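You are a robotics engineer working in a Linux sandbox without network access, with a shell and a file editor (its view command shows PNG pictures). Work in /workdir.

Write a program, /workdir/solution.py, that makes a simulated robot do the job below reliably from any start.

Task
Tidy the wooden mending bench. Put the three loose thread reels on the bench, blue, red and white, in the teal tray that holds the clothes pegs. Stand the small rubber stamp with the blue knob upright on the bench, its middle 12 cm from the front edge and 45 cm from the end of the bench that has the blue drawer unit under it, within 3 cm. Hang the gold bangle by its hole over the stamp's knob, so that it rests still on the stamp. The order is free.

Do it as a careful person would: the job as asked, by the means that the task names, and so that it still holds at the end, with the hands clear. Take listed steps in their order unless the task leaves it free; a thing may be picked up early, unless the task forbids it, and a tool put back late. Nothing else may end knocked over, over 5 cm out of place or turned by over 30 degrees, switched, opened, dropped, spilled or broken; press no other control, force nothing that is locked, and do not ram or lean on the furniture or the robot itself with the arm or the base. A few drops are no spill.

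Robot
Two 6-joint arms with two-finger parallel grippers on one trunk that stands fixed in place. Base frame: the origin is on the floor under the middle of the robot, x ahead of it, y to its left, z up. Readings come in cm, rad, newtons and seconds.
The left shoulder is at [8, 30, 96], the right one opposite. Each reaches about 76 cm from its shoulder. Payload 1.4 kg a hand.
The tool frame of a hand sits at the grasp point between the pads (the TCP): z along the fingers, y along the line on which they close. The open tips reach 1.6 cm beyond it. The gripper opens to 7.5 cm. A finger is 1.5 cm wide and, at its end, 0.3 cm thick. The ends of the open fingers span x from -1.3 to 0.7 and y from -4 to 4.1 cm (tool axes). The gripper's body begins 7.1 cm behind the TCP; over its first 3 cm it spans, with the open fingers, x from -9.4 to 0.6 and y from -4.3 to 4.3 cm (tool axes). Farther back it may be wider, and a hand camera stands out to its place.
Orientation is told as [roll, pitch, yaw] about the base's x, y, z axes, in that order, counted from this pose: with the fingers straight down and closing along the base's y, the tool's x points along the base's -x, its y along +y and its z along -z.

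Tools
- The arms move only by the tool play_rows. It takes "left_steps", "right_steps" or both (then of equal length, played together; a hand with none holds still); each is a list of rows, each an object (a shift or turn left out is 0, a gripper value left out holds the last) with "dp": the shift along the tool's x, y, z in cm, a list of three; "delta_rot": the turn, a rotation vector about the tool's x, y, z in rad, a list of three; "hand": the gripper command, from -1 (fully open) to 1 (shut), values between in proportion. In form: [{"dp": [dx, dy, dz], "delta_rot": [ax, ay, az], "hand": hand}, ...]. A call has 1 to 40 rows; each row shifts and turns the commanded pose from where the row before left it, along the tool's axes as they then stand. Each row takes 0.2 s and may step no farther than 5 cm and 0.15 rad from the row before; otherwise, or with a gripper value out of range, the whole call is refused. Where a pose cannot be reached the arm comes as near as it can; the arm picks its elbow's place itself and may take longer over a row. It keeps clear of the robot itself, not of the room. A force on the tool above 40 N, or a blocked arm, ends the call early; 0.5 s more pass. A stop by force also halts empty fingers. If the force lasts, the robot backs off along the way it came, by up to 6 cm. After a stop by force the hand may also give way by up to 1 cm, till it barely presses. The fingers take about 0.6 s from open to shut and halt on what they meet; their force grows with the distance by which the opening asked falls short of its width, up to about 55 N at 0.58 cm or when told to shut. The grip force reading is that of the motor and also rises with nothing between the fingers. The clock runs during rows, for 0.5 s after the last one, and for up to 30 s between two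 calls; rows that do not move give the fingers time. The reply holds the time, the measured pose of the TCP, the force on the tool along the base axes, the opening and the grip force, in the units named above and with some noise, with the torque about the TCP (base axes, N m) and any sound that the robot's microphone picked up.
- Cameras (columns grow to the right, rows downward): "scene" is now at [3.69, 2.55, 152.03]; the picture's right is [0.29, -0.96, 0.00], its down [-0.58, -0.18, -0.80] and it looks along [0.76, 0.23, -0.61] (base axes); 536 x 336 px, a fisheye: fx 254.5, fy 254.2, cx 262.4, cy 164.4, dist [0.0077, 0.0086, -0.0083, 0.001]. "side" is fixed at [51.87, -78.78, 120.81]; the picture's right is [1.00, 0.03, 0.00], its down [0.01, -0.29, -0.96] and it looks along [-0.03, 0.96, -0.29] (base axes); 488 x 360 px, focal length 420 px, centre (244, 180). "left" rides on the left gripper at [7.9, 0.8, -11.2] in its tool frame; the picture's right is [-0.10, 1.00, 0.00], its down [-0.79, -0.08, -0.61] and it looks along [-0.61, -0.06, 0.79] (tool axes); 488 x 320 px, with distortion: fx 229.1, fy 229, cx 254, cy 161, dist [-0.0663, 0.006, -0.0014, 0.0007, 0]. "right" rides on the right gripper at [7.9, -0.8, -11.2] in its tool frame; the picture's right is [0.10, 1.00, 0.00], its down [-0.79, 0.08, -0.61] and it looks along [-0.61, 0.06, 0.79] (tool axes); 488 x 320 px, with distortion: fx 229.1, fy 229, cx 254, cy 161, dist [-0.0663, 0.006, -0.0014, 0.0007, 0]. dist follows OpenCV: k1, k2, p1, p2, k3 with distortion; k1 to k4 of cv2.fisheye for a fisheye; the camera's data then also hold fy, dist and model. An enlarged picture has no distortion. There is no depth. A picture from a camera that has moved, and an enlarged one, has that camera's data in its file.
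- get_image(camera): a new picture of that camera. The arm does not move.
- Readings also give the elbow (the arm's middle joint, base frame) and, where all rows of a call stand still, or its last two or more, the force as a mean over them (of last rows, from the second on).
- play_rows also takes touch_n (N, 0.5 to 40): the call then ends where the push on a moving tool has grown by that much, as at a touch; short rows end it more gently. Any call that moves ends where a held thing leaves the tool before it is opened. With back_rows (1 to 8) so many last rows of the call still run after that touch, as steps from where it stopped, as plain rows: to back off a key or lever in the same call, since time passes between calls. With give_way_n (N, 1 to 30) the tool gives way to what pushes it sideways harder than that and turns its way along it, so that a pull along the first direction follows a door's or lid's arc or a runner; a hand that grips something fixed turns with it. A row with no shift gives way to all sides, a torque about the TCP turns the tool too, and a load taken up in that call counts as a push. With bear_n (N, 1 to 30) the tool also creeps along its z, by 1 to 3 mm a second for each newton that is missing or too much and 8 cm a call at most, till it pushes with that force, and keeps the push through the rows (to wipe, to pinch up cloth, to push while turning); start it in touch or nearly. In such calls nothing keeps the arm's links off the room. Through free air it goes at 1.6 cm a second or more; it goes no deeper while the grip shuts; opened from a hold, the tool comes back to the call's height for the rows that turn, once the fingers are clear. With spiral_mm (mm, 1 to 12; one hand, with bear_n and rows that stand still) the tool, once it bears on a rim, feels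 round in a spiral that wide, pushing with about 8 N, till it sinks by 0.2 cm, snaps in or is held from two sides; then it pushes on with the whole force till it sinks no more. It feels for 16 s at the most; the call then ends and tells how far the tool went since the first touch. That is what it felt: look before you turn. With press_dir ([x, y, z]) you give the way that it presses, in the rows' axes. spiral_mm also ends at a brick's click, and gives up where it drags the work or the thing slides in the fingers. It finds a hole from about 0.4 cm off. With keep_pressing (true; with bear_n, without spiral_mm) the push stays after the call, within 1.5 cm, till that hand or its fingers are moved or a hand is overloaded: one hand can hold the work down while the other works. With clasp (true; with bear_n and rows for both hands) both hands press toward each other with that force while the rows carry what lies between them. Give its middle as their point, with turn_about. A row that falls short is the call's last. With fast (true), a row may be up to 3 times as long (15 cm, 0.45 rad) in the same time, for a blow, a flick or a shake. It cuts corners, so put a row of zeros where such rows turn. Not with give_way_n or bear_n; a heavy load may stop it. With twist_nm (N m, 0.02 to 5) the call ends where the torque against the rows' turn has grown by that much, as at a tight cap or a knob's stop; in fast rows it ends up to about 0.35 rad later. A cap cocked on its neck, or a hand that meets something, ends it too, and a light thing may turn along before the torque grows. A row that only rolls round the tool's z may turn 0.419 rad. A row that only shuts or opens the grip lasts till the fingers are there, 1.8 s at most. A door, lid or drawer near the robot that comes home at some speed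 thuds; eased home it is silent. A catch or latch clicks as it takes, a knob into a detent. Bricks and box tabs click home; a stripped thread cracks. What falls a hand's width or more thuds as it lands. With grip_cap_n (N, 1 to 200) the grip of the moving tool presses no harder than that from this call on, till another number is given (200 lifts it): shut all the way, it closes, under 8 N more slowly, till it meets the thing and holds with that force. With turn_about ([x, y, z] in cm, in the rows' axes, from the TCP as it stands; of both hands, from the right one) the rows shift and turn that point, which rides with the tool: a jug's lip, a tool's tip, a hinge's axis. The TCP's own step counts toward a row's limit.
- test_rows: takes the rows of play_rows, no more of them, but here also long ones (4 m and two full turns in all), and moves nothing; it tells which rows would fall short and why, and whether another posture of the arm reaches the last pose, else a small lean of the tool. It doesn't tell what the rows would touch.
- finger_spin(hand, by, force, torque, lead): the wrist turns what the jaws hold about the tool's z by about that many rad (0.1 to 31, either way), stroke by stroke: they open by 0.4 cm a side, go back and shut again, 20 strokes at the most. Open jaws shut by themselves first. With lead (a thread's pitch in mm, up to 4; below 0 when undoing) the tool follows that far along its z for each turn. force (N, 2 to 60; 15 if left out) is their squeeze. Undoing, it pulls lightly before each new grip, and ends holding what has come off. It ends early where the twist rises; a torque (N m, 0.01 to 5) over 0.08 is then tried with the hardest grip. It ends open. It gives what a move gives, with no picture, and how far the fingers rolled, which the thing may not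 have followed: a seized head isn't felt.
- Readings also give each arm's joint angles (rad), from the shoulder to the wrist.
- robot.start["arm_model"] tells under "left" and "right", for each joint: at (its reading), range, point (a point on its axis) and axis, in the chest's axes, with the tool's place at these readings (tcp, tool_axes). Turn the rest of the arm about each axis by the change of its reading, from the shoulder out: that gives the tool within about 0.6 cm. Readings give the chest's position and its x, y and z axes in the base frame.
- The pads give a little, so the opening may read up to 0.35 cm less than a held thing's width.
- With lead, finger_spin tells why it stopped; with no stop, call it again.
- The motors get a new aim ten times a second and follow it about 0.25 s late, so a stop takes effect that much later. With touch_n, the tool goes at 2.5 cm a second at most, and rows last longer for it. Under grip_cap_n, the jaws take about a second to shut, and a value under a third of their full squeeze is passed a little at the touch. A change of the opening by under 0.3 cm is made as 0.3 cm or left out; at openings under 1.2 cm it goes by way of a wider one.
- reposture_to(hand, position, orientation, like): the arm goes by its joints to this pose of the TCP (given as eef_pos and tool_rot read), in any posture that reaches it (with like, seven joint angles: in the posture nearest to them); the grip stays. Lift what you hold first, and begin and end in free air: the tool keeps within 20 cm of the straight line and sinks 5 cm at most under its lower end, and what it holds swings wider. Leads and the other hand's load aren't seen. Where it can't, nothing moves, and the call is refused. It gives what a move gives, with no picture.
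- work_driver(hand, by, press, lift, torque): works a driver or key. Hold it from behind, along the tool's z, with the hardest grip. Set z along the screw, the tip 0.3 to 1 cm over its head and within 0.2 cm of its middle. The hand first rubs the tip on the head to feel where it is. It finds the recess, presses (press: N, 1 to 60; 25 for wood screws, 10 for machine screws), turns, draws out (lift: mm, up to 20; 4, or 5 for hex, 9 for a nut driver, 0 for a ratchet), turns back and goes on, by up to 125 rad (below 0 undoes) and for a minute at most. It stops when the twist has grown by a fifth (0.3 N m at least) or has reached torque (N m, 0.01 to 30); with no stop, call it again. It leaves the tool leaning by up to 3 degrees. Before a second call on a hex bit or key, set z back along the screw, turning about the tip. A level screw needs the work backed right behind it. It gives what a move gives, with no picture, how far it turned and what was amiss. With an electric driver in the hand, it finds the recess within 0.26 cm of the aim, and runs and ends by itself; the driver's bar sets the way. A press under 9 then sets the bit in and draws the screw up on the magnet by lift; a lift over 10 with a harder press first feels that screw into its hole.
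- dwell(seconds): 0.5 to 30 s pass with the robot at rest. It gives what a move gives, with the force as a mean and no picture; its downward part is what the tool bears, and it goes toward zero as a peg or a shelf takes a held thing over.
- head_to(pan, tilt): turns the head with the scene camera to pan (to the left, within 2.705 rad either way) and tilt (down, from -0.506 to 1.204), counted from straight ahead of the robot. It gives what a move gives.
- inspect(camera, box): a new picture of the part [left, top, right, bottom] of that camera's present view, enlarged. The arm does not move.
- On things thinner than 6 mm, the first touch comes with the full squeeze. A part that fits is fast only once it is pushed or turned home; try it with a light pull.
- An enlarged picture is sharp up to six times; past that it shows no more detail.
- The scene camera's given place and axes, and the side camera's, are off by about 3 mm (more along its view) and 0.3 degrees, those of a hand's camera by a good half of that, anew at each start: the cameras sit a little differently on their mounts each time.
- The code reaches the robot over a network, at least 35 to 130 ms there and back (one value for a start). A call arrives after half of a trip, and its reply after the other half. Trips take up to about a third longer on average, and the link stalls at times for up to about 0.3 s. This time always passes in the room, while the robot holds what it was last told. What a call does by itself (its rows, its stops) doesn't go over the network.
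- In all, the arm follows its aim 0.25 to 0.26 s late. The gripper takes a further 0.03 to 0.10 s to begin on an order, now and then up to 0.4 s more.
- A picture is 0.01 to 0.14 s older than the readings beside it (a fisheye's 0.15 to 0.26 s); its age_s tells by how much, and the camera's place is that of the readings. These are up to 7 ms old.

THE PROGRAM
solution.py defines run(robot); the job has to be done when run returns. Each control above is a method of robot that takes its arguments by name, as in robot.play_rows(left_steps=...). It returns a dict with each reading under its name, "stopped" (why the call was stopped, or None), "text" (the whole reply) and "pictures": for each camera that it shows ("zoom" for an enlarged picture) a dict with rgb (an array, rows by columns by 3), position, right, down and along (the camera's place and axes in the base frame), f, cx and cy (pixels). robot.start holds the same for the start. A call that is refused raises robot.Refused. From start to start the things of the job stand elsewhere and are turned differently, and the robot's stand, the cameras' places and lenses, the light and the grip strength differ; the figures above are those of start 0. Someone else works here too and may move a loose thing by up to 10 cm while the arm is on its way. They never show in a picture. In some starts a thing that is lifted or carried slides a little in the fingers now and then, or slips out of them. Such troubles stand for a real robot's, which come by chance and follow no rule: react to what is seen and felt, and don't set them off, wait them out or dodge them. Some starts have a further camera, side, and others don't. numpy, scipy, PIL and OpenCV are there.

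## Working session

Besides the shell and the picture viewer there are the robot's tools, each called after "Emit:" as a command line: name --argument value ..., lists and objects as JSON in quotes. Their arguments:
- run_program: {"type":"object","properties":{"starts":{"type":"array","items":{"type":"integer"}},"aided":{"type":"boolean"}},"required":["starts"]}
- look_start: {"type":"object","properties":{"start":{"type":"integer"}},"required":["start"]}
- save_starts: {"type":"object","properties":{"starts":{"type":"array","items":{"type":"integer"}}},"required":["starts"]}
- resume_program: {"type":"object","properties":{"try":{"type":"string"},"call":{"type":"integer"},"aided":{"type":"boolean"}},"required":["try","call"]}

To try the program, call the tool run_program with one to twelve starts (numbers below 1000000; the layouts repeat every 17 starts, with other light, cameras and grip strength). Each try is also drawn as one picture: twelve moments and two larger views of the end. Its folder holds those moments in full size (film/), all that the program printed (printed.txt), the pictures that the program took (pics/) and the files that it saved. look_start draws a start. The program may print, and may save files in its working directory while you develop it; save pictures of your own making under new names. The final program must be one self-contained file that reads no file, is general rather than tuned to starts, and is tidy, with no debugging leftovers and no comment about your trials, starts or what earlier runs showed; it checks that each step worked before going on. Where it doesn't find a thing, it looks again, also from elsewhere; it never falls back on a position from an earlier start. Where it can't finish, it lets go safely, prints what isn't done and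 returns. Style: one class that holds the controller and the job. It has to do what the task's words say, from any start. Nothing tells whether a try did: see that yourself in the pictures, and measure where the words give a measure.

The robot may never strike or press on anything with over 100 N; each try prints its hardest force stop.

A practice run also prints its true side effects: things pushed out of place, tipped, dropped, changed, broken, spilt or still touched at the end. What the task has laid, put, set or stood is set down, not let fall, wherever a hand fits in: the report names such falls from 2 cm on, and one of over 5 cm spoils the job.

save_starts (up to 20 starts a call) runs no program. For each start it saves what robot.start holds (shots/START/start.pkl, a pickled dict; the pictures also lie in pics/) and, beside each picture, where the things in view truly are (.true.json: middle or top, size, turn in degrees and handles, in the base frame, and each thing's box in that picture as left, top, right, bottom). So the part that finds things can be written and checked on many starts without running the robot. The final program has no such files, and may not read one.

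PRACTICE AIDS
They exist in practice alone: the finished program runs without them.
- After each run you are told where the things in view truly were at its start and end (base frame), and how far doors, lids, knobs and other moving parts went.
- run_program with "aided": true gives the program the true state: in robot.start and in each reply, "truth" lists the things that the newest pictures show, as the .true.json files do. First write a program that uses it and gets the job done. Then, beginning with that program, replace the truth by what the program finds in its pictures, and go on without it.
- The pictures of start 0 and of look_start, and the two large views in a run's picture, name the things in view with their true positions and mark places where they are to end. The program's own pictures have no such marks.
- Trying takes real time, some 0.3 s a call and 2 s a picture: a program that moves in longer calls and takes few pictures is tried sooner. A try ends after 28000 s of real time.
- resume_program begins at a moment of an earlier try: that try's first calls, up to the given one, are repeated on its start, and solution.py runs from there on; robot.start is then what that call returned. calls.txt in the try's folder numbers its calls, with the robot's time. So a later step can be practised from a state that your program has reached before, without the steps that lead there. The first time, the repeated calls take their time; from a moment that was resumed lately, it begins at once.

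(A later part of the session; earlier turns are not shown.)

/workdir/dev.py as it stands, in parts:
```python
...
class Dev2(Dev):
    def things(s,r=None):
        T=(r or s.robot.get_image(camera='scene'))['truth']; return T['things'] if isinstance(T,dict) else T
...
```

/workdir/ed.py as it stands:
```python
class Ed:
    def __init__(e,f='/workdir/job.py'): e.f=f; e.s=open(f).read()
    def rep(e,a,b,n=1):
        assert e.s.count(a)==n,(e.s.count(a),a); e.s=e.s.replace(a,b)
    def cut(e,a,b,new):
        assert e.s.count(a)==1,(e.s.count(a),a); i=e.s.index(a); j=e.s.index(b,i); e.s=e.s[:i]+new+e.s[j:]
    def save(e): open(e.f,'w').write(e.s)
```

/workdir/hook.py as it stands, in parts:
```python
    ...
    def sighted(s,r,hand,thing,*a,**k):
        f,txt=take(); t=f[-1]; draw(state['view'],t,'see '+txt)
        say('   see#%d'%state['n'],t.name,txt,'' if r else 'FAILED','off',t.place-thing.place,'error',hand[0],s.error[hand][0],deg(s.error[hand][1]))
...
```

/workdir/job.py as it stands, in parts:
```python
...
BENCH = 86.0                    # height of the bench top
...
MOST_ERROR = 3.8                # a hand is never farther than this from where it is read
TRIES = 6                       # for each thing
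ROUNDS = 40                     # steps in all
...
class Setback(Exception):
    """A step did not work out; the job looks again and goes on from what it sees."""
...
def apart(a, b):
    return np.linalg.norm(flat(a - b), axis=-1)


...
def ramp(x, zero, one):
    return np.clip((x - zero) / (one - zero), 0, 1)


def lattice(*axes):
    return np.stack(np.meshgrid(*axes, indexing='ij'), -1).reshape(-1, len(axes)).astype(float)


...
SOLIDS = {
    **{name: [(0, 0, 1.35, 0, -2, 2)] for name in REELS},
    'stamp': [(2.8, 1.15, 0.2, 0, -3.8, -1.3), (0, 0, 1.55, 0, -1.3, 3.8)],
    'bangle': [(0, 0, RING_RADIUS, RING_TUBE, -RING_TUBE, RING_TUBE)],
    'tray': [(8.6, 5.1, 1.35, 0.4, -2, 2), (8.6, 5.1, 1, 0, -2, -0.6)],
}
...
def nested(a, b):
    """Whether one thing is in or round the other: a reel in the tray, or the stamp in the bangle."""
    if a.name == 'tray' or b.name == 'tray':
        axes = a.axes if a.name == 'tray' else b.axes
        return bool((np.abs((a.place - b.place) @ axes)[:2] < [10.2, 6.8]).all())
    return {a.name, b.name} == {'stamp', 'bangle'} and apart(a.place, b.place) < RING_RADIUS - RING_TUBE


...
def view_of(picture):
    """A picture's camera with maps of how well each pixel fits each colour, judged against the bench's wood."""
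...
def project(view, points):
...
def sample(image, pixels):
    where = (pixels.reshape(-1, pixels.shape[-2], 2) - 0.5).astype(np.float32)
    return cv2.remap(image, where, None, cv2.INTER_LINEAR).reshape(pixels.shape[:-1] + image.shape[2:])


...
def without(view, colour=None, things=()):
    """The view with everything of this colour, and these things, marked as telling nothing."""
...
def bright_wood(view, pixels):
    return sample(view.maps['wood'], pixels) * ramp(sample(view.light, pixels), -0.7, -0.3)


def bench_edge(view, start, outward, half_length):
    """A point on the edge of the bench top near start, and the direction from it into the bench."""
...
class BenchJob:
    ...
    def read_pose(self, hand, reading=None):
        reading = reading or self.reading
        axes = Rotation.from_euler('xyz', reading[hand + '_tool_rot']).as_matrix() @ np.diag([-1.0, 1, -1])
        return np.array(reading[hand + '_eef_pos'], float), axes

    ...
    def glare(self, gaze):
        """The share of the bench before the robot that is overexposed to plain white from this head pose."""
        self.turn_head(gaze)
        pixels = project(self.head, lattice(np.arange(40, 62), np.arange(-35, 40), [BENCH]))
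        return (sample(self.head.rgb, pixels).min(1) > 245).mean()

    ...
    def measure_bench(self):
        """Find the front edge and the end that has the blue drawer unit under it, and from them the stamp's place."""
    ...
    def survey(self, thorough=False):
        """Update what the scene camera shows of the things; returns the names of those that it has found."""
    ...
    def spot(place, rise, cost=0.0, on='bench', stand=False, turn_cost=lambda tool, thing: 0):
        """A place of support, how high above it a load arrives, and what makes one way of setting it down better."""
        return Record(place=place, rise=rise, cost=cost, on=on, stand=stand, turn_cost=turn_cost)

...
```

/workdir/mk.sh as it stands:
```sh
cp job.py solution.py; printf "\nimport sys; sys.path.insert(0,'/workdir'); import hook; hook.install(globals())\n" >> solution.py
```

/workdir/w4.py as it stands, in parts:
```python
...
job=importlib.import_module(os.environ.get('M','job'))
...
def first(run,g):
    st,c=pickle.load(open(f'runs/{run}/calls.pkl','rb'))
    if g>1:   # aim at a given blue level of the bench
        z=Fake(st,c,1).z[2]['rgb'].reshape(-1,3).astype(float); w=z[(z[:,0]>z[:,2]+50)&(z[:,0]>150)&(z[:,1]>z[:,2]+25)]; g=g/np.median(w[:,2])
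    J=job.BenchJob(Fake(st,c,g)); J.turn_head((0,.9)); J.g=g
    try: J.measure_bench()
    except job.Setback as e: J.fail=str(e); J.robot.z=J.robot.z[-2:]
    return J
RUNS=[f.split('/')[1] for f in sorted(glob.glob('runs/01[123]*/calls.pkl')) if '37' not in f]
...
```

View /workdir/v/a.png

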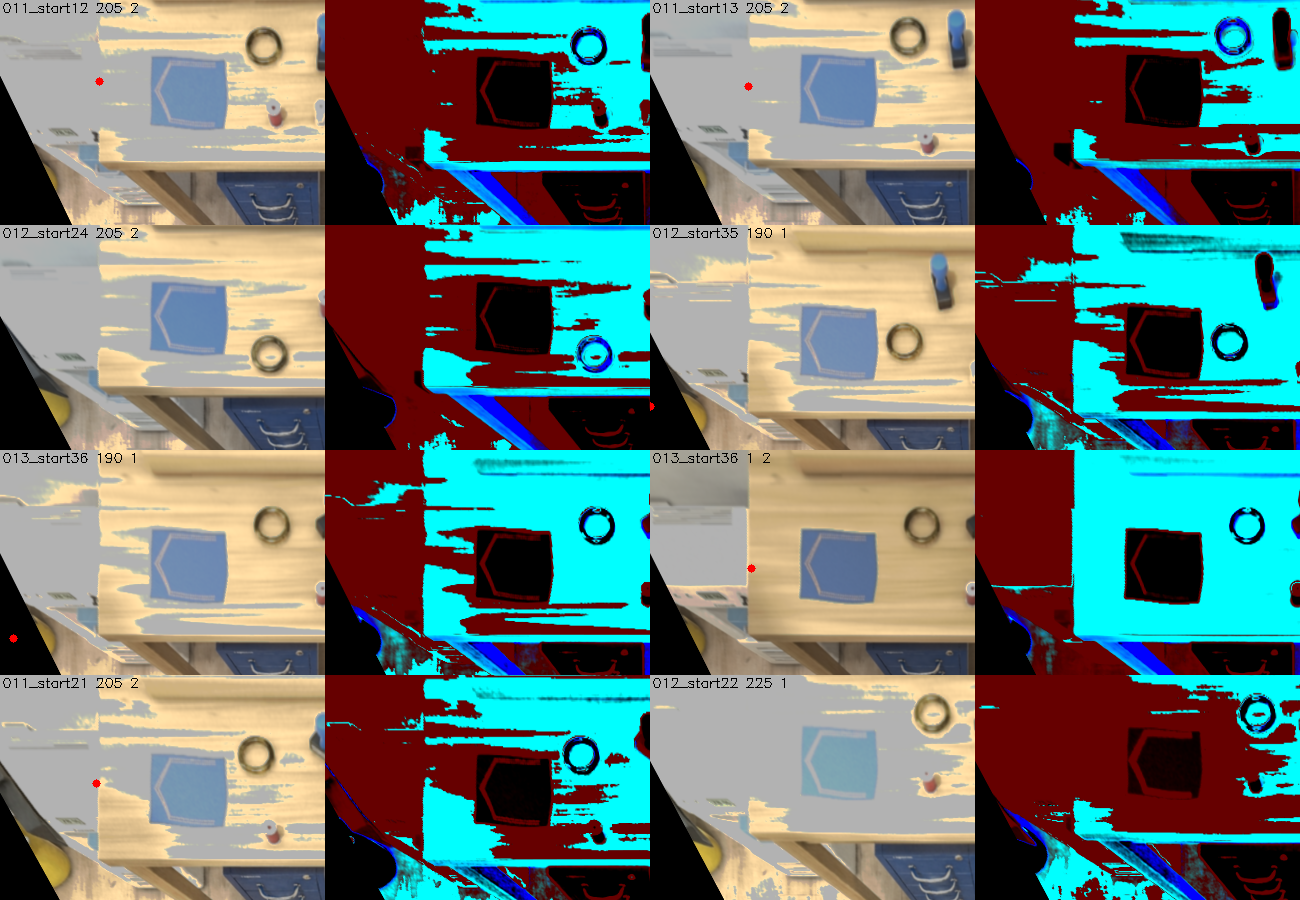

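```bash
cd /workdir && python3 - <<'EOF'
from ed import Ed
e=Ed()
e.cut("        wood = (sample(self.head.maps['wood'], pixels) > 0.5)","        drawers = ",'''        wood = (sample(self.head.maps['wood'], pixels) > 0.5) & (sample(self.head.light, pixels) > -0.45)
        broad = cv2.morphologyEx(wood.astype(np.uint8), cv2.MORPH_OPEN, np.ones((4, 9), np.uint8))
        count, labels, stats, _ = cv2.connectedComponentsWithStats(broad)
        if count < 2:
            raise Setback('the bench is not in sight')
        top = labels == 1 + stats[1:, cv2.CC_STAT_AREA].argmax()
        row = np.argmax(top.sum(1) > 0.5 * top.sum(1).max())
        ends = ys[(top[row:].sum(0) > 6) & (wood[row:row + 12].sum(0) > 3)][[0, -1]]
''')
e.rep("bench_edge(view, corner + 14 * self.inward, along, 10)","bench_edge(view, corner + 16 * self.inward, along, 15)")
e.rep("if drop < 0.3:","if drop < 0.2:")
e.rep("if bright_wood(view, face).mean() > 0.8:","if sample(view.maps['wood'], face).mean() > 0.8:")
e.rep("> 0.03:\n            self.gazes","> 0.01:\n            self.gazes")
e.rep('''        wood = bright_wood(view, pixels).mean(1)
''','''        wood = (sample(view.maps['wood'], pixels) * ramp(sample(view.light, pixels), -0.7, -0.3)).mean(1)
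''')
e.cut("def bright_wood(","def bench_edge(","")
e.save()
EOF
cat > w6.py <<'EOF'
import w4,pickle,numpy as np,job
from job import *
ref=pickle.load(open('data/ref.pk','rb'))
sm=job.sample; last=[]
def spy(v,p):
    r=sm(v,p)
    if p.shape==(8,2): last.append(r.mean())
    return r
job.sample=spy
for level in (.7,1,170,190,205,225):
    out=[]
    for run in w4.RUNS:
        last.clear(); J=w4.first(run,level)
        out.append((J.fail[:7] if J.goal is None else '%.1f'%apart(J.goal,ref[run][0]))+('/%.1f'%last[0] if last else ''))
    print(level,' '.join(out))
EOF
python3 w6.py
```

```text
0.7 0.0/0.0 0.0/0.0 0.0/0.0 0.0/0.0 0.0/0.1 0.0/0.0 0.0/0.0 0.0/0.1 0.0/0.0 0.1/0.0 0.0/0.0 0.0/0.1 0.0/0.0 0.0/0.1 0.1/0.0 0.0/0.0 0.0/0.0 0.0/0.1 0.1/0.0 0.1/0.0 0.1/0.0 0.0/0.1 0.0/0.0
1 0.0/0.0 0.0/0.0 0.0/0.0 0.0/0.0 0.1/0.1 0.0/0.0 0.0/0.0 0.0/0.1 0.0/0.0 0.1/0.0 0.0/0.0 0.0/0.1 0.0/0.0 0.0/0.1 0.0/0.0 0.0/0.0 0.1/0.0 0.0/0.1 0.0/0.0 0.0/0.0 0.3/0.1 0.0/0.1 0.0/0.0
170 0.1/0.2 0.2/0.0 0.1/0.5 0.2/0.2 0.1/0.0 0.2/0.1 0.3/0.6 0.3/0.6 0.3/0.6 an edge 0.2/0.0 0.2/0.1 0.2/0.1 0.1/0.0 0.2/0.0 0.1/0.0 0.1/0.0 0.2/0.5 0.3/0.5 0.4/0.5 0.3/0.5 0.2/0.3 0.2/0.4
190 0.0/0.0 0.1/0.0 0.1/0.2 0.1/0.1 0.1/0.0 0.1/0.1 0.0/0.1 0.1/0.7 0.0/0.2 0.0/0.2 0.1/0.0 0.0/0.1 0.1/0.0 0.1/0.0 0.1/0.0 0.0/0.0 0.1/0.0 0.1/0.1 0.2/0.1 an edge an edge an edge an edge
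205 0.1/0.1 0.1/0.0 0.1/0.1 0.0/0.1 0.1/0.0 0.1/0.1 0.1/0.1 0.0/0.7 0.0/0.2 an edge 0.1/0.0 0.1/0.1 0.1/0.0 0.1/0.0 0.0/0.0 0.0/0.0 0.1/0.0 0.0/0.1 0.0/0.1 0.1/0.5 0.0/0.3 0.0/0.3 0.0/0.1
225 an edge an edge an edge 0.3/0.1 0.1/0.0 an edge an edge 0.0/0.7 an edge an edge an edge 0.3/0.1 0.2/0.0 0.1/0.0 an edge an edge an edge an edge 0.5/0.2 0.1/0.3 0.5/0.5 0.2/0.3 0.8/0.2
```

```bash
cd /workdir && python3 - <<'EOF'
from ed import Ed
e=Ed()
e.cut("        wood = (sample(self.head.maps['wood'], pixels) > 0.5)","        drawers = ",'''        wood, white, blue = (sample(self.head.maps[colour], pixels) > 0.5 for colour in ('wood', 'white', 'blue'))
        lit = sample(self.head.light, pixels) > -0.45
        profile = (lit & (wood | white))[:, abs(ys) < 30].mean(1)
        row = 8 + np.argmax([profile[k:k + 8].mean() - profile[k - 8:k].mean() for k in range(8, 64)])
        wood = (lit & wood)[row:].astype(np.uint8)
        count, labels, stats, _ = cv2.connectedComponentsWithStats(cv2.morphologyEx(wood, cv2.MORPH_OPEN, np.ones((3, 9))))
        if count < 2:
            raise Setback('the bench is not in sight')
        top = labels == 1 + stats[1:, cv2.CC_STAT_AREA].argmax()
        ends = ys[(top.sum(0) > 6) & (wood[:12].sum(0) > 3)][[0, -1]]
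''')
e.rep("drawers = (sample(self.head.maps['blue'], pixels)[:row] > 0.5).sum(0) *","drawers = blue[:row].sum(0) *")
e.save()
EOF
python3 w6.py; python3 -c "
import pickle,numpy as np
r=pickle.load(open('/workdir/data/ref.pk','rb')); print(np.round([v[1][1] for v in r.values()],3)); print(np.round([v[0][:2] for v in r.values()],0).T)"
```

```text
0.7 0.0/0.0 0.0/0.0 0.0/0.0 0.0/0.0 0.0/0.1 0.0/0.0 0.0/0.0 0.0/0.1 0.0/0.0 0.1/0.0 0.0/0.0 0.0/0.1 0.0/0.0 0.0/0.1 0.1/0.0 0.0/0.0 0.0/0.0 0.0/0.1 0.1/0.0 0.1/0.0 0.1/0.0 0.0/0.1 0.0/0.0
1 0.0/0.0 0.0/0.0 0.0/0.0 0.0/0.0 0.1/0.1 0.0/0.0 0.0/0.0 0.0/0.1 0.0/0.0 0.1/0.0 0.0/0.0 0.0/0.1 0.0/0.0 0.0/0.1 0.0/0.0 0.0/0.0 0.1/0.0 0.0/0.1 0.0/0.0 0.0/0.0 0.3/0.1 0.0/0.1 0.0/0.0
170 0.1/0.2 0.2/0.0 0.1/0.5 0.2/0.2 0.1/0.0 0.2/0.1 0.3/0.6 0.3/0.6 0.3/0.6 an edge 0.2/0.0 0.2/0.1 0.2/0.1 0.1/0.0 0.2/0.0 0.1/0.0 0.1/0.0 0.2/0.5 0.3/0.5 0.4/0.5 0.3/0.5 0.2/0.3 0.2/0.4
190 0.0/0.0 0.1/0.0 0.1/0.2 an edge 0.1/0.0 0.1/0.1 0.0/0.1 0.1/0.7 0.0/0.2 0.1/0.2 0.1/0.0 0.0/0.1 0.1/0.0 0.1/0.0 0.1/0.0 0.0/0.0 0.0/0.0 0.0/0.1 0.2/0.1 an edge an edge an edge an edge
205 0.1/0.1 0.1/0.0 0.1/0.1 0.0/0.1 0.1/0.0 0.1/0.1 0.0/0.1 0.0/0.7 0.0/0.2 an edge 0.0/0.0 0.1/0.1 0.1/0.0 0.1/0.0 0.0/0.0 0.0/0.0 0.0/0.0 0.4/0.1 0.1/0.1 0.1/0.5 0.0/0.3 an edge 0.0/0.1
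225 an edge an edge 0.4/0.3 0.2/0.1 0.1/0.0 0.4/0.3 0.2/0.1 0.1/0.7 0.6/0.3 an edge 0.5/0.0 0.3/0.1 0.4/0.0 0.1/0.0 an edge an edge 0.3/0.0 an edge 0.5/0.2 0.1/0.7 0.4/0.5 0.2/0.3 0.8/0.2
[ 0.006  0.     0.     0.006 -0.006  0.     0.006  0.     0.     0.
  0.     0.    -0.006  0.     0.006  0.     0.     0.    -0.006  0.
 -0.006 -0.006 -0.006]
[[50. 50. 50. 50. 45. 46. 50. 45. 50. 49. 49. 45. 49. 45. 50. 50. 50. 50.
  50. 45. 45. 46. 50.]
 [-1. -1.  5.  5. -1. -0.  5.  4.  5.  9.  4.  5.  5.  5. -1. -0.  4.  5.
   4. -0. -1.  4.  5.]]
```

```bash
cd /workdir && cat > w1.py <<'EOF'
import pickle,sys,glob,numpy as np,cv2,job
from job import *
import w4
be=job.bench_edge; calls=[]
def spy(v,start,out,h):
    calls.append(start); return be(v,start,out,h)
job.bench_edge=spy
ims=[]
for i,l in ((9,170),(3,190),(19,190),(20,190),(21,190),(22,190),(9,205),(0,225)):
    calls.clear(); v=w4.first(w4.RUNS[i],l).head; print(i,l,calls)
    xs, ys = np.arange(20, 80, 0.5), np.arange(-130, 130, 0.5)
    px = project(v, lattice(xs, ys, [BENCH]).reshape(len(xs), len(ys), 3))
    rgb=np.clip(sample(v.rgb,px)*.7,0,255).astype(np.uint8)[::-1,::-1,::-1]
    wood=(sample(v.maps['wood'],px)>.5)&(sample(v.light,px)>-.45)
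    m=np.dstack([sample(v.maps['blue'],px)*255,wood*255,np.clip(sample(v.light,px)*200+200,0,255)]).astype(np.uint8)[::-1,::-1]
    ims.append(np.hstack([rgb,m]))
cv2.imwrite('v/a.png',np.vstack(ims))
EOF
python3 w1.py
```

```text
9 170 [array([36.5, 69.5, 86. ])]
3 190 [array([36.5, 60.5, 86. ])]
19 190 [array([31.5, 65.5, 86. ])]
20 190 [array([31.5, 63. , 86. ])]
21 190 [array([32.5, 42.5, 86. ]), array([48.5, 82.6, 86. ])]
22 190 [array([37., 62., 86.])]
9 205 [array([36., 13., 86.]), array([52., 53., 86.])]
0 225 [array([36.5,  4. , 86. ]), array([52.5, 44.2, 86. ])]
```

View /workdir/v/a.png

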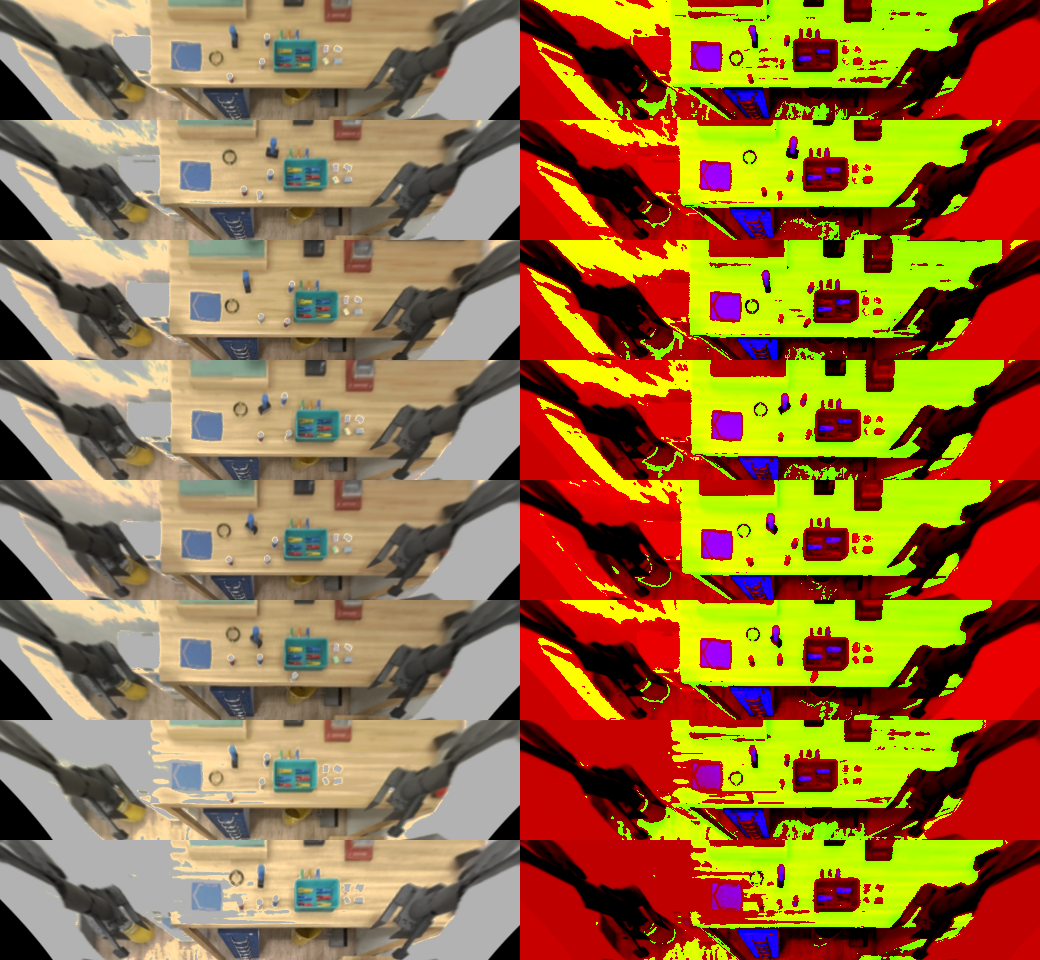

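```bash
cd /workdir && python3 - <<'EOF'
from ed import Ed
e=Ed()
e.cut("        wood = (lit & wood)[row:]","        if count < 2",'''        wood = (lit & wood)[row:row + 52].astype(np.uint8)
        broad = cv2.morphologyEx(wood, cv2.MORPH_OPEN, np.ones((3, 9), np.uint8))
        count, labels, stats, _ = cv2.connectedComponentsWithStats(broad)
''')
e.rep("ends = ys[(top.sum(0) > 6) & (wood[:12].sum(0) > 3)][[0, -1]]","ends = ys[top.any(0) & (wood[:12].sum(0) > 3)][[0, -1]]")
e.save()
EOF
python3 w6.py; python3 - <<'EOF'
import pickle,sys; sys.path.insert(0,'/workdir')
from job import *
o=pickle.load(open('/workdir/runs/015_start37/out.pkl','rb')); st=pickle.load(open('/workdir/runs/013_start37/calls.pkl','rb'))[0]
for pan,tilt,p,zs,r in o:
    class F:
        start=st
        def inspect(s,**k): return {'pictures':{'zoom':zs[0]}}
    J=BenchJob(F()); J.reading=r; J.head=view_of(p); J.head.gaze=1
    try: J.measure_bench(); print(pan,tilt,J.goal.round(1),J.glare(1).round(3),end=' ')
    except Setback as e: print(pan,tilt,e); continue
    J.survey(True); print({n:(t.place[:2].round(1).tolist(),round(float(t.score),2)) for n,t in J.things.items()})
EOF
```

```text
0.7 0.0/0.0 0.0/0.0 0.0/0.0 0.0/0.0 0.0/0.1 0.0/0.0 0.0/0.0 0.0/0.1 0.0/0.0 0.1/0.0 0.0/0.0 0.0/0.1 0.0/0.0 0.0/0.1 0.1/0.0 0.0/0.0 0.0/0.0 0.0/0.1 0.1/0.0 0.1/0.0 0.1/0.0 0.0/0.1 0.0/0.0
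1 0.0/0.0 0.0/0.0 0.0/0.0 0.0/0.0 0.1/0.1 0.0/0.0 0.0/0.0 0.0/0.1 0.0/0.0 0.1/0.0 0.0/0.0 0.0/0.1 0.0/0.0 0.0/0.1 0.0/0.0 0.0/0.0 0.1/0.0 0.0/0.1 0.0/0.0 0.0/0.0 0.3/0.1 0.0/0.1 0.0/0.0
170 0.1/0.2 0.2/0.0 0.1/0.5 0.2/0.2 0.1/0.0 0.2/0.1 0.3/0.6 0.3/0.6 0.3/0.6 0.4/0.2 0.2/0.0 0.2/0.1 0.2/0.1 0.1/0.0 0.2/0.0 0.1/0.0 0.1/0.0 0.2/0.5 0.3/0.5 0.4/0.5 0.3/0.5 0.2/0.3 0.2/0.4
190 0.0/0.0 0.1/0.0 0.1/0.2 0.1/0.1 0.1/0.0 0.1/0.1 0.0/0.1 0.1/0.7 0.0/0.2 0.1/0.2 0.1/0.0 0.0/0.1 0.1/0.0 0.1/0.0 0.1/0.0 0.0/0.0 0.0/0.0 0.0/0.1 0.2/0.1 0.3/0.5 0.1/0.4 0.1/0.3 0.1/0.1
205 0.1/0.1 0.1/0.0 0.1/0.1 0.0/0.1 0.1/0.0 0.1/0.1 0.0/0.1 0.0/0.7 0.0/0.2 an edge 0.0/0.0 0.1/0.1 0.1/0.0 0.1/0.0 0.0/0.0 0.0/0.0 0.0/0.0 0.4/0.1 0.1/0.1 0.1/0.5 0.0/0.3 0.0/0.3 0.0/0.1
225 an edge an edge an edge 0.2/0.1 an edge 0.4/0.3 0.1/0.1 an edge the dra an edge an edge 0.3/0.1 0.4/0.0 0.1/0.0 an edge 43.6/0.3 an edge an edge an edge an edge an edge 0.2/0.3 0.8/0.2
0 0.9 an edge of the bench is not in sight
0 0.55 [49.3  4.6 86. ] 0.009 {'tray': ([49.8, -22.2], 0.6), 'stamp': ([58.7, 2.6], 0.64), 'bangle': ([52.3, 16.6], 0.63), 'blue reel': ([47.1, -4.6], 0.5), 'red reel': ([48.4, 0.9], 0.49), 'white reel': ([40.3, -15.2], 0.47)}
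0.6 0.6 [49.3  4.3 86. ] 0.018 {'tray': ([50.0, -22.6], 0.54), 'stamp': ([59.0, 2.3], 0.63), 'bangle': ([52.5, 16.3], 0.59), 'blue reel': ([47.3, -4.9], 0.5), 'red reel': ([48.7, 0.7], 0.53), 'white reel': ([40.5, -15.5], 0.49)}
-0.5 0.6 [49.1  4.9 86. ] 0.029 {'tray': ([49.8, -22.0], 0.68), 'stamp': ([58.7, 3.0], 0.66), 'bangle': ([52.3, 17.0], 0.57), 'blue reel': ([46.9, -4.3], 0.45), 'red reel': ([48.2, 1.2], 0.47), 'white reel': ([60.2, -22.7], 0.49)}
0 1.2 [49.3  5.2 86. ] 0.088 {'tray': ([50.1, -22.0], 0.62), 'stamp': ([59.2, 2.9], 0.65), 'bangle': ([52.7, 17.0], 0.64), 'blue reel': ([47.5, -4.4], 0.53), 'red reel': ([48.9, 1.2], 0.55), 'white reel': ([40.6, -15.0], 0.48)}
```

```bash
cd /workdir && python3 - <<'EOF'
from ed import Ed
e=Ed()
e.cut("        drawers = blue[:row]","        side = 1 if",'''        drawers = blue[:row].sum(0) * (ys > ends[0]) * (ys < ends[1])
        if drawers.sum() < 50 + 0.7 * blue[:row].sum():
            raise Setback('the drawer unit is not in sight')
''')
e.rep('''        hung = may_hang and known and nested(known, stamp)
        if known:
''','''        hung = may_hang and known and nested(known, stamp)
        others = [thing for other, thing in self.things.items() if other not in (name, 'tray')]
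        if thorough and self.misses[name] > 1:      # what the hands keep missing may only look like the thing
            self.misses[name] = 0
            self.first_seen.pop(name, None)
            others.append(known)
        elif known:
''')
e.rep('''        others = [thing for other, thing in self.things.items() if other not in (name, 'tray')]
        view = without(self.scene, things=others)
''','''        view = without(self.scene, things=others)
''')
e.rep('''            self.sighted.discard(hand)
            raise Setback(f'the {thing.name} is not where it was')
''','''            self.sighted.discard(hand)
            self.misses[thing.name] += 1
            raise Setback(f'the {thing.name} is not where it was')
        self.misses[thing.name] = 0
''')
e.rep('''        self.tries = dict.fromkeys(SOLIDS, 0)
''','''        self.tries = dict.fromkeys(SOLIDS, 0)
        self.misses = dict.fromkeys(SOLIDS, 0)                              # looks in vain from a hand, in a row
''')
e.save()
EOF
python3 w6.py | cut -c1-250; cat u2.py
```

```text
0.7 0.0/0.0 0.0/0.0 0.0/0.0 0.0/0.0 0.0/0.1 0.0/0.0 0.0/0.0 0.0/0.1 0.0/0.0 0.1/0.0 0.0/0.0 0.0/0.1 0.0/0.0 0.0/0.1 0.1/0.0 0.0/0.0 0.0/0.0 0.0/0.1 0.1/0.0 0.1/0.0 0.1/0.0 0.0/0.1 0.0/0.0
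1 0.0/0.0 0.0/0.0 0.0/0.0 0.0/0.0 0.1/0.1 0.0/0.0 0.0/0.0 0.0/0.1 0.0/0.0 0.1/0.0 0.0/0.0 0.0/0.1 0.0/0.0 0.0/0.1 0.0/0.0 0.0/0.0 0.1/0.0 0.0/0.1 0.0/0.0 0.0/0.0 0.3/0.1 0.0/0.1 0.0/0.0
170 0.1/0.2 0.2/0.0 0.1/0.5 0.2/0.2 0.1/0.0 0.2/0.1 0.3/0.6 0.3/0.6 0.3/0.6 0.4/0.2 0.2/0.0 0.2/0.1 0.2/0.1 0.1/0.0 0.2/0.0 0.1/0.0 0.1/0.0 0.2/0.5 0.3/0.5 0.4/0.5 0.3/0.5 0.2/0.3 0.2/0.4
190 0.0/0.0 0.1/0.0 0.1/0.2 0.1/0.1 0.1/0.0 0.1/0.1 0.0/0.1 0.1/0.7 0.0/0.2 0.1/0.2 0.1/0.0 0.0/0.1 0.1/0.0 0.1/0.0 0.1/0.0 0.0/0.0 0.0/0.0 0.0/0.1 0.2/0.1 0.3/0.5 0.1/0.4 0.1/0.3 0.1/0.1
205 0.1/0.1 0.1/0.0 0.1/0.1 0.0/0.1 0.1/0.0 0.1/0.1 0.0/0.1 0.0/0.7 0.0/0.2 an edge 0.0/0.0 0.1/0.1 0.1/0.0 0.1/0.0 0.0/0.0 0.0/0.0 0.0/0.0 0.4/0.1 0.1/0.1 0.1/0.5 0.0/0.3 0.0/0.3 0.0/0.1
225 an edge an edge the dra 0.2/0.1 an edge 0.4/0.3 0.1/0.1 an edge the dra an edge the dra 0.3/0.1 0.4/0.0 0.1/0.0 an edge the dra the dra an edge an edge an edge the dra 0.2/0.3 0.8/0.2
# offline: redo every recorded sighting, load check and survey with the present code
from lab import *
import sys,time
for run in RUNS[int(sys.argv[1])::2]:
    first={}; low=[]; 
    for J,rec in records(run):
        for h,l in J.held.items(): J.things.pop(l.name,None); l.doubt=.015
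        for t in J.things.values(): t.score=getattr(t,'score',0)
        if rec['kind']=='sight':
            hand,thing,m=rec['args'][:3]; sc=[]; bf=job.best_fit
            def spy(*a,**k): t=bf(*a,**k); sc.append(t.score); return t
            job.best_fit=spy; ok=J.sight(hand,thing,m); job.best_fit=bf
            d=np.linalg.norm(J.error[hand][0]-rec['after']['error'][hand][0])
            if ok!=rec['result'] or d>.25 or (ok and sc[0]<.45): print(run,rec['n'],'sight',thing.name,ok,'was',rec['result'],'%.2f d=%.2f'%(sc[0],d))
        elif rec['kind']=='survey':
            c=rec['calls']; n=rec['n']
            J.head=view_of([x for x in c[:n] if x[0]=='get_image'][-1][2]['pictures']['scene'])
            if 'inspect'!=c[n-1][0]: continue
            full=all(apart(J.pose(h)[0],np.array([25,44*SIDE[h],0]))<6 for h in SIDE)
            if 'white reel' in J.things and J.things['white reel'].place[1]<-40: J.things['white reel']=Record(name='white reel',place=J.first_seen['white reel'][0]+[0,12,0],axes=np.eye(3),score=.6)
            if J.things.get('bangle') and 'stamp' in J.things and nested(J.things['bangle'],J.things['stamp']):
                Z=[c[n-1][2]['pictures']['zoom'],c[n][2]['pictures']['zoom']]; J.robot.inspect=lambda **k:{'pictures':{'zoom':Z.pop(0) if len(Z)>1 else Z[0]}}
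            t0=time.time(); f=J.survey(full); J.robot.__dict__.pop('inspect',None)
            ch=[(k,J.things[k].place,round(float(J.things[k].score),2),upright(J.things[k])) for k in f if k not in rec['after']['things'] or apart(J.things[k].place,rec['after']['things'][k].place)>.7]
            if ch or (full and len(f)<6): print(run,n,'survey',full,'missing',set(SOLIDS)-f,ch,'%.1fs'%(time.time()-t0))
            if full: low.append(min((round(float(J.things[k].score),2),k) for k in f))
    print(run,'lowest',min(low),flush=True)
```

```bash
cd /workdir && sed -i 's/^TRIES = 6 /TRIES = 8 /' job.py && (python3 u2.py 0 > o0.txt 2>&1 & python3 u2.py 1 > o1.txt 2>&1; wait); cat o0.txt o1.txt | cut -c1-220; awk 'length>120{print FILENAME": "FNR}' job.py
```

```text
012_start22 lowest (0.53, 'stamp')
012_start24 152 survey True missing {'blue reel'} [] 1.9s
012_start24 157 survey True missing {'blue reel'} [] 1.9s
012_start24 162 survey True missing {'blue reel'} [] 1.9s
012_start24 167 survey True missing {'blue reel'} [] 1.9s
012_start24 lowest (0.52, 'bangle')
012_start26 lowest (0.5, 'stamp')
012_start29 lowest (0.53, 'stamp')
012_start31 lowest (0.59, 'stamp')
012_start34 lowest (0.58, 'red reel')
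012_start23 154 survey True missing {'red reel'} [] 3.2s
012_start23 lowest (0.48, 'red reel')
012_start25 169 sight bangle True was True 0.44 d=0.01
012_start25 171 sight bangle True was True 0.37 d=0.02
012_start25 180 sight stamp True was True 0.43 d=0.06
012_start25 184 sight stamp True was False 0.41 d=0.14
012_start25 197 survey True missing set() [('white reel', array([ 44.16, -17.12,  88.  ]), 0.7, np.True_)] 0.3s
012_start25 206 survey True missing set() [('white reel', array([ 44.14, -17.12,  88.  ]), 0.69, np.True_)] 0.3s
012_start25 215 survey True missing set() [('white reel', array([ 44.15, -17.12,  88.  ]), 0.69, np.True_)] 0.3s
012_start25 224 survey True missing set() [('white reel', array([ 44.15, -17.12,  88.  ]), 0.69, np.True_)] 0.3s
012_start25 228 sight white reel False was True 0.35 d=3.78
012_start25 230 sight white reel False was True 0.37 d=0.65
012_start25 239 survey True missing set() [('white reel', array([ 44.16, -17.12,  88.  ]), 0.69, np.True_)] 0.3s
012_start25 269 survey True missing set() [('white reel', array([ 44.15, -17.13,  88.  ]), 0.69, np.True_)] 0.6s
012_start25 lowest (0.48, 'stamp')
012_start27 107 survey False missing {'bangle', 'stamp'} [('white reel', array([ 42.66, -17.98,  88.  ]), 0.4, np.True_)] 0.2s
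012_start27 lowest (0.45, 'stamp')
012_start30 lowest (0.52, 'red reel')
012_start32 149 survey True missing {'blue reel'} [] 1.9s
012_start32 154 survey True missing {'blue reel'} [] 2.0s
012_start32 159 survey True missing {'blue reel'} [] 2.0s
012_start32 164 survey True missing {'blue reel'} [] 1.9s
012_start32 lowest (0.49, 'stamp')
012_start35 22 survey False missing {'red reel'} [('white reel', array([39.1 , -0.78, 88.  ]), 0.56, np.True_)] 0.2s
012_start35 37 survey False missing set() [('white reel', array([39.09, -0.78, 88.  ]), 0.56, np.True_)] 0.2s
012_start35 43 survey True missing set() [('white reel', array([39.09, -0.78, 88.  ]), 0.56, np.True_)] 0.3s
012_start35 46 survey False missing set() [('white reel', array([39.09, -0.78, 88.  ]), 0.56, np.True_)] 0.2s
012_start35 52 survey True missing set() [('white reel', array([39.09, -0.78, 88.  ]), 0.56, np.True_)] 0.3s
012_start35 55 survey False missing set() [('white reel', array([39.09, -0.78, 88.  ]), 0.56, np.True_)] 0.2s
012_start35 61 survey True missing set() [('white reel', array([39.09, -0.78, 88.  ]), 0.56, np.True_)] 0.3s
012_start35 64 survey False missing set() [('white reel', array([39.09, -0.78, 88.  ]), 0.56, np.True_)] 0.2s
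012_start35 70 survey True missing set() [('white reel', array([39.09, -0.78, 88.  ]), 0.56, np.True_)] 0.3s
012_start35 73 survey False missing set() [('white reel', array([39.09, -0.78, 88.  ]), 0.56, np.True_)] 0.2s
012_start35 79 survey True missing set() [('white reel', array([39.09, -0.78, 88.  ]), 0.56, np.True_)] 0.3s
012_start35 82 survey False missing set() [('white reel', array([39.09, -0.78, 88.  ]), 0.56, np.True_)] 0.2s
012_start35 88 survey True missing set() [('white reel', array([39.09, -0.78, 88.  ]), 0.56, np.True_)] 0.3s
012_start35 91 survey False missing {'blue reel', 'tray', 'red reel'} [('white reel', array([39.09, -0.78, 88.  ]), 0.57, np.True_)] 0.2s
012_start35 102 survey False missing {'blue reel', 'red reel'} [('white reel', array([39.09, -0.78, 88.  ]), 0.57, np.True_)] 0.2s
012_start35 120 survey False missing set() [('white reel', array([39.09, -0.78, 88.  ]), 0.57, np.True_)] 0.2s
012_start35 144 survey False missing set() [('white reel', array([39.08, -0.78, 88.  ]), 0.63, np.True_)] 0.2s
012_start35 156 survey False missing {'bangle'} [('white reel', array([39.09, -0.77, 88.  ]), 0.64, np.True_)] 0.2s
012_start35 173 survey True missing set() [('white reel', array([39.09, -0.79, 88.  ]), 0.63, np.True_)] 0.6s
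012_start35 lowest (0.44, 'stamp')
job.py: 594
```

```bash
cd /workdir && python3 - <<'EOF'
from ed import Ed
e=Ed()
e.cut("                angles = Rotation.from_matrix(spot[1]","                self.aim[hand] = self.read_pose(hand)\n\n    # ---",'''                angles = Rotation.from_matrix(spot[1] @ FINGERS_DOWN).as_euler('xyz').tolist()
                self.reading = self.robot.reposture_to(hand=hand, position=spot[0].tolist(), orientation=angles,
                                                       like=self.robot.start[hand + '_joint angles'])
''')
e.rep("@ np.diag([-1.0, 1, -1])","@ FINGERS_DOWN",2)
e.rep("NO_ERROR = np","FINGERS_DOWN = np.diag([-1.0, 1, -1])\nNO_ERROR = np")
e.save()
EOF
awk 'length>120{print FILENAME": "FNR}' job.py; cp job.py job_v5.py; sh mk.sh; python3 -c "print([(s,s%17) for s in range(40,60)])"
```

```text
[(40, 6), (41, 7), (42, 8), (43, 9), (44, 10), (45, 11), (46, 12), (47, 13), (48, 14), (49, 15), (50, 16), (51, 0), (52, 1), (53, 2), (54, 3), (55, 4), (56, 5), (57, 6), (58, 7), (59, 8)]
```

Emit:
run_program --starts '[37,36,38,39,40,41,42,43,44,46,47,48]'

```text
start 37: the program ran to its end; ended at 30 s after 34 calls; force stops 0; side effects: none; picture: runs/017_start37/film.png
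truly, at the start (base frame, cm): thread reel middle [40.8, -15.0, 88.0], turned -91.0 degrees; teal peg tray top [50.0, -22.0, 86.4], turned -90.0 degrees; thread reel middle [49.3, 1.0, 88.0], turned -61.0 degrees; thread reel middle [47.9, -4.6, 88.0], turned 177.0 degrees; self-inking stamp middle [59.6, 2.5, 89.8], turned 142.0 degrees; mending bench top [58.0, -28.0, 86.0], turned -180.0 degrees; bangle middle [53.3, 16.7, 86.5], turned -122.0 degrees; denim pocket middle [51.7, 31.7, 86.1], its own corners [[59.1, 39.0, 86.1], [45.4, 39.4, 86.1], [44.6, 24.7, 86.1], [58.4, 24.3, 86.1]], 100% lying open; peg jaw middle [46.1, -26.8, 86.9], turned to -0.0 degrees (shut 0.0, open 20.0); clothes peg middle [47.1, -26.5, 86.9], turned -90.0 degrees; peg jaw middle [49.6, -26.8, 86.9], turned to -0.0 degrees (shut 0.0, open 20.0); peg jaw middle [46.1, -17.8, 86.9], turned to -0.0 degrees (shut 0.0, open 20.0); soap end middle [49.0, -38.0, 86.5], turned -150.0 degrees; clothes peg middle [50.6, -26.5, 86.9], turned -90.0 degrees; clothes peg middle [47.1, -17.5, 86.9], turned -90.0 degrees; peg tray middle [50.0, -22.0, 88.0], turned -90.0 degrees
truly, at the end (base frame, cm): thread reel middle [40.8, -15.0, 88.0], turned -91.0 degrees; teal peg tray top [50.0, -22.0, 86.4], turned -90.0 degrees; thread reel middle [49.3, 1.0, 88.0], turned -61.0 degrees; thread reel middle [47.9, -4.6, 88.0], turned 177.0 degrees; self-inking stamp middle [59.6, 2.5, 89.8], turned 142.0 degrees; mending bench top [58.0, -28.0, 86.0], turned -180.0 degrees; bangle middle [53.3, 16.7, 86.5], turned -122.0 degrees; soap end middle [49.0, -44.0, 86.5], turned -90.0 degrees; soap end middle [49.0, -38.0, 86.5], turned -150.0 degrees; peg jaw middle [46.1, -26.8, 86.9], turned to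 -0.0 degrees (shut 0.0, open 20.0); clothes peg middle [47.1, -26.5, 86.9], turned -90.0 degrees; denim pocket middle [51.7, 31.7, 86.1], its own corners [[59.1, 39.0, 86.1], [45.4, 39.4, 86.1], [44.6, 24.7, 86.1], [58.4, 24.3, 86.1]], 100% lying open; peg jaw middle [49.6, -26.8, 86.9], turned to -0.0 degrees (shut 0.0, open 20.0); soap end middle [55.0, -44.0, 86.5], turned -120.0 degrees; clothes peg middle [50.6, -26.5, 86.9], turned -90.0 degrees; soap end middle [55.0, -38.0, 86.5], turned -180.0 degrees
truly, parts that move: peg jaw turns from 0 (shut) to 20 (open) degrees: -0 at the start, -0 to -0 on the way, -0 at the end; peg jaw turns from 0 (shut) to 20 (open) degrees: -0 at the start, -0 to -0 on the way, -0 at the end; peg jaw turns from 0 (shut) to 20 (open) degrees: -0 at the start, -0 to -0 on the way, -0 at the end; peg jaw turns from 0 (shut) to 20 (open) degrees: -0 at the start, -0 to -0 on the way, -0 at the end; peg jaw turns from 0 (shut) to 20 (open) degrees: -0 at the start, -0 to -0 on the way, -0 at the end
Setback: an edge of the bench is not in sight.
Setback: an edge of the bench is not in sight.
Setback: an edge of the bench is not in sight.
Setback: an edge of the bench is not in sight.
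Setback: an edge of the bench is not in sight.
Not done: the blue reel was not found.
Not done: the red reel was not found.
Not done: the white reel was not found.
Not done: the stamp was not found.
Not done: the bangle was not found.

start 36: the program ran to its end; ended at 238 s after 160 calls; force stops 0; side effects: none; picture: runs/017_start36/film.png
truly, at the start (base frame, cm): thread reel middle [40.9, -13.4, 88.0], turned 114.0 degrees; teal peg tray top [45.0, -27.0, 86.4], turned -90.0 degrees; thread reel middle [40.0, -0.2, 88.0], turned 150.0 degrees; thread reel middle [58.3, -11.4, 88.0], turned 59.0 degrees; self-inking stamp middle [54.7, -2.0, 89.8], turned -57.0 degrees; mending bench top [53.0, -33.0, 86.0], turned -180.0 degrees; bangle middle [54.6, 9.9, 86.5], turned 95.0 degrees; denim pocket middle [46.7, 26.7, 86.1], its own corners [[54.1, 34.0, 86.1], [40.4, 34.4, 86.1], [39.6, 19.7, 86.1], [53.4, 19.3, 86.1]], 100% lying open; peg jaw middle [41.1, -31.8, 86.9], turned to -0.0 degrees (shut 0.0, open 20.0); clothes peg middle [42.1, -31.5, 86.9], turned -90.0 degrees; peg jaw middle [41.1, -22.8, 86.9], turned to -0.0 degrees (shut 0.0, open 20.0); clothes peg middle [42.1, -22.5, 86.9], turned -90.0 degrees; peg jaw middle [44.6, -31.8, 86.9], turned to -0.0 degrees (shut 0.0, open 20.0); peg tray middle [45.0, -27.0, 88.0], turned -90.0 degrees; clothes peg middle [45.6, -31.5, 86.9], turned -90.0 degrees; peg jaw middle [44.6, -22.8, 86.9], turned to -0.0 degrees (shut 0.0, open 20.0)
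truly, at the end (base frame, cm): thread reel middle [41.3, -30.4, 89.4], turned 71.0 degrees; teal peg tray top [45.0, -27.0, 86.4], turned -90.0 degrees; thread reel middle [48.2, -29.2, 89.4], turned 112.0 degrees; thread reel middle [41.0, -21.3, 89.4], turned 52.0 degrees; self-inking stamp middle [45.7, -1.1, 89.8], turned -107.0 degrees; mending bench top [53.0, -33.0, 86.0], turned -180.0 degrees; bangle middle [45.5, -0.7, 88.9], turned 71.0 degrees; soap end middle [44.0, -43.0, 86.5], turned -150.0 degrees; soap end middle [44.0, -49.0, 86.5], turned -90.0 degrees; peg jaw middle [41.1, -31.8, 86.9], turned to -0.0 degrees (shut 0.0, open 20.0); clothes peg middle [42.1, -31.5, 86.9], turned -90.0 degrees; peg jaw middle [44.6, -31.8, 86.9], turned to -0.0 degrees (shut 0.0, open 20.0); clothes peg middle [45.6, -31.5, 86.9], turned -90.0 degrees; soap end middle [50.0, -43.0, 86.5], turned -180.0 degrees; soap end middle [50.0, -49.0, 86.5], turned -120.0 degrees; peg jaw middle [48.1, -31.8, 86.9], turned to -0.0 degrees (shut 0.0, open 20.0)
truly, parts that move: peg jaw turns from 0 (shut) to 20 (open) degrees: -0 at the start, -0 to -0 on the way, -0 at the end; peg jaw turns from 0 (shut) to 20 (open) degrees: -0 at the start, -0 to -0 on the way, -0 at the end; peg jaw turns from 0 (shut) to 20 (open) degrees: -0 at the start, -0 to -0 on the way, -0 at the end; peg jaw turns from 0 (shut) to 20 (open) degrees: -0 at the start, -0 to -0 on the way, -0 at the end; peg jaw turns from 0 (shut) to 20 (open) degrees: -0 at the start, -0 to -0 on the way, -0 at the end; peg jaw turns from 0 (shut) to 20 (open) degrees: -0 at the start, -0 to -0 on the way, -0 at the end; sewing machine crank turns from 0 (shut) to 360 (open) degrees: -0 at the start, -0 to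 -0 on the way, -0 at the end; presser foot slides from 0 (shut) to 27 (open) mm: 0 at the start, 0 to 0 on the way, 0 at the end
Setback: the white reel is not where it was.
The blue reel is in the tray.
The red reel is in the tray.
The white reel is in the tray.
The stamp is standing in its place.
The bangle is resting on the stamp.

start 38: the program ran to its end; ended at 221 s after 155 calls; force stops 0; side effects: none; picture: runs/017_start38/film.png
truly, at the start (base frame, cm): thread reel middle [37.8, -3.7, 88.0], turned -78.0 degrees; teal peg tray top [45.0, -22.0, 86.4], turned -90.0 degrees; thread reel middle [37.2, 14.4, 88.0], turned 70.0 degrees; thread reel middle [46.3, -7.4, 88.0], turned -125.0 degrees; self-inking stamp middle [54.2, 4.0, 89.8], turned -127.0 degrees; mending bench top [53.0, -28.0, 86.0], turned -180.0 degrees; bangle middle [53.5, 17.9, 86.5], turned -55.0 degrees; denim pocket middle [46.7, 31.7, 86.1], its own corners [[54.1, 39.0, 86.1], [40.4, 39.4, 86.1], [39.6, 24.7, 86.1], [53.4, 24.3, 86.1]], 100% lying open; peg jaw middle [41.1, -26.8, 86.9], turned to -0.0 degrees (shut 0.0, open 20.0); clothes peg middle [42.1, -26.5, 86.9], turned -90.0 degrees; peg jaw middle [44.6, -26.8, 86.9], turned to -0.0 degrees (shut 0.0, open 20.0); clothes peg middle [45.6, -26.5, 86.9], turned -90.0 degrees; peg jaw middle [41.1, -17.8, 86.9], turned to -0.0 degrees (shut 0.0, open 20.0); peg tray middle [45.0, -22.0, 88.0], turned -90.0 degrees; clothes peg middle [42.1, -17.5, 86.9], turned -90.0 degrees; peg jaw middle [48.1, -26.8, 86.9], turned to -0.0 degrees (shut 0.0, open 20.0)
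truly, at the end (base frame, cm): thread reel middle [49.2, -15.9, 89.4], turned -95.0 degrees; teal peg tray top [45.1, -22.1, 86.4], turned -91.0 degrees; thread reel middle [41.4, -25.1, 89.4], turned 31.0 degrees; thread reel middle [42.4, -16.2, 89.4], turned 177.0 degrees; self-inking stamp middle [44.7, 4.8, 89.8], turned -132.0 degrees; mending bench top [53.0, -28.0, 86.0], turned -180.0 degrees; bangle middle [44.7, 4.8, 88.9], turned -75.0 degrees; soap end middle [44.0, -44.0, 86.5], turned -90.0 degrees; soap end middle [44.0, -38.0, 86.5], turned -150.0 degrees; peg jaw middle [41.2, -26.8, 86.9], turned to -0.0 degrees (shut 0.0, open 20.0); clothes peg middle [42.2, -26.5, 86.9], turned -91.0 degrees; soap end middle [50.0, -44.0, 86.5], turned -120.0 degrees; denim pocket middle [46.7, 31.7, 86.1], its own corners [[54.1, 39.0, 86.1], [40.4, 39.4, 86.1], [39.6, 24.7, 86.1], [53.4, 24.3, 86.1]], 100% lying open; peg jaw middle [44.7, -26.9, 86.9], turned to -0.0 degrees (shut 0.0, open 20.0); soap end middle [50.0, -38.0, 86.5], turned -180.0 degrees; clothes peg middle [45.7, -26.6, 86.9], turned -91.0 degrees
truly, parts that move: peg jaw turns from 0 (shut) to 20 (open) degrees: -0 at the start, -0 to -0 on the way, -0 at the end; peg jaw turns from 0 (shut) to 20 (open) degrees: -0 at the start, -0 to -0 on the way, -0 at the end; peg jaw turns from 0 (shut) to 20 (open) degrees: -0 at the start, -0 to -0 on the way, -0 at the end; peg jaw turns from 0 (shut) to 20 (open) degrees: -0 at the start, -0 to -0 on the way, -0 at the end; peg jaw turns from 0 (shut) to 20 (open) degrees: -0 at the start, -0 to -0 on the way, -0 at the end; peg jaw turns from 0 (shut) to 20 (open) degrees: -0 at the start, -0 to -0 on the way, -0 at the end; peg jaw turns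 from 0 (shut) to 20 (open) degrees: -0 at the start, -0 to -0 on the way, -0 at the end; peg jaw turns from 0 (shut) to 20 (open) degrees: -0 at the start, -0 to -0 on the way, -0 at the end
The blue reel is in the tray.
The red reel is in the tray.
The white reel is in the tray.
The stamp is standing in its place.
The bangle is resting on the stamp.

start 39: the program ran to its end; ended at 218 s after 155 calls; force stops 0; side effects: none; picture: runs/017_start39/film.png
truly, at the start (base frame, cm): thread reel middle [39.3, -16.8, 88.0], turned -90.0 degrees; teal peg tray top [50.0, -22.0, 86.4], turned -90.0 degrees; thread reel middle [46.9, 13.4, 88.0], turned 160.0 degrees; thread reel middle [47.6, -0.3, 88.0], turned -173.0 degrees; self-inking stamp middle [57.3, 1.6, 89.8], turned -131.0 degrees; mending bench top [58.0, -28.0, 86.0], turned -180.0 degrees; bangle middle [61.2, 13.0, 86.5], turned -121.0 degrees; denim pocket middle [51.7, 31.7, 86.1], its own corners [[59.1, 39.0, 86.1], [45.4, 39.4, 86.1], [44.6, 24.7, 86.1], [58.4, 24.3, 86.1]], 100% lying open; peg jaw middle [46.1, -26.8, 86.9], turned to -0.0 degrees (shut 0.0, open 20.0); clothes peg middle [47.1, -26.5, 86.9], turned -90.0 degrees; peg jaw middle [49.6, -26.8, 86.9], turned to -0.0 degrees (shut 0.0, open 20.0); peg jaw middle [46.1, -17.8, 86.9], turned to -0.0 degrees (shut 0.0, open 20.0); clothes peg middle [50.6, -26.5, 86.9], turned -90.0 degrees; clothes peg middle [47.1, -17.5, 86.9], turned -90.0 degrees; peg tray middle [50.0, -22.0, 88.0], turned -90.0 degrees; peg jaw middle [49.6, -17.8, 86.9], turned to -0.0 degrees (shut 0.0, open 20.0)
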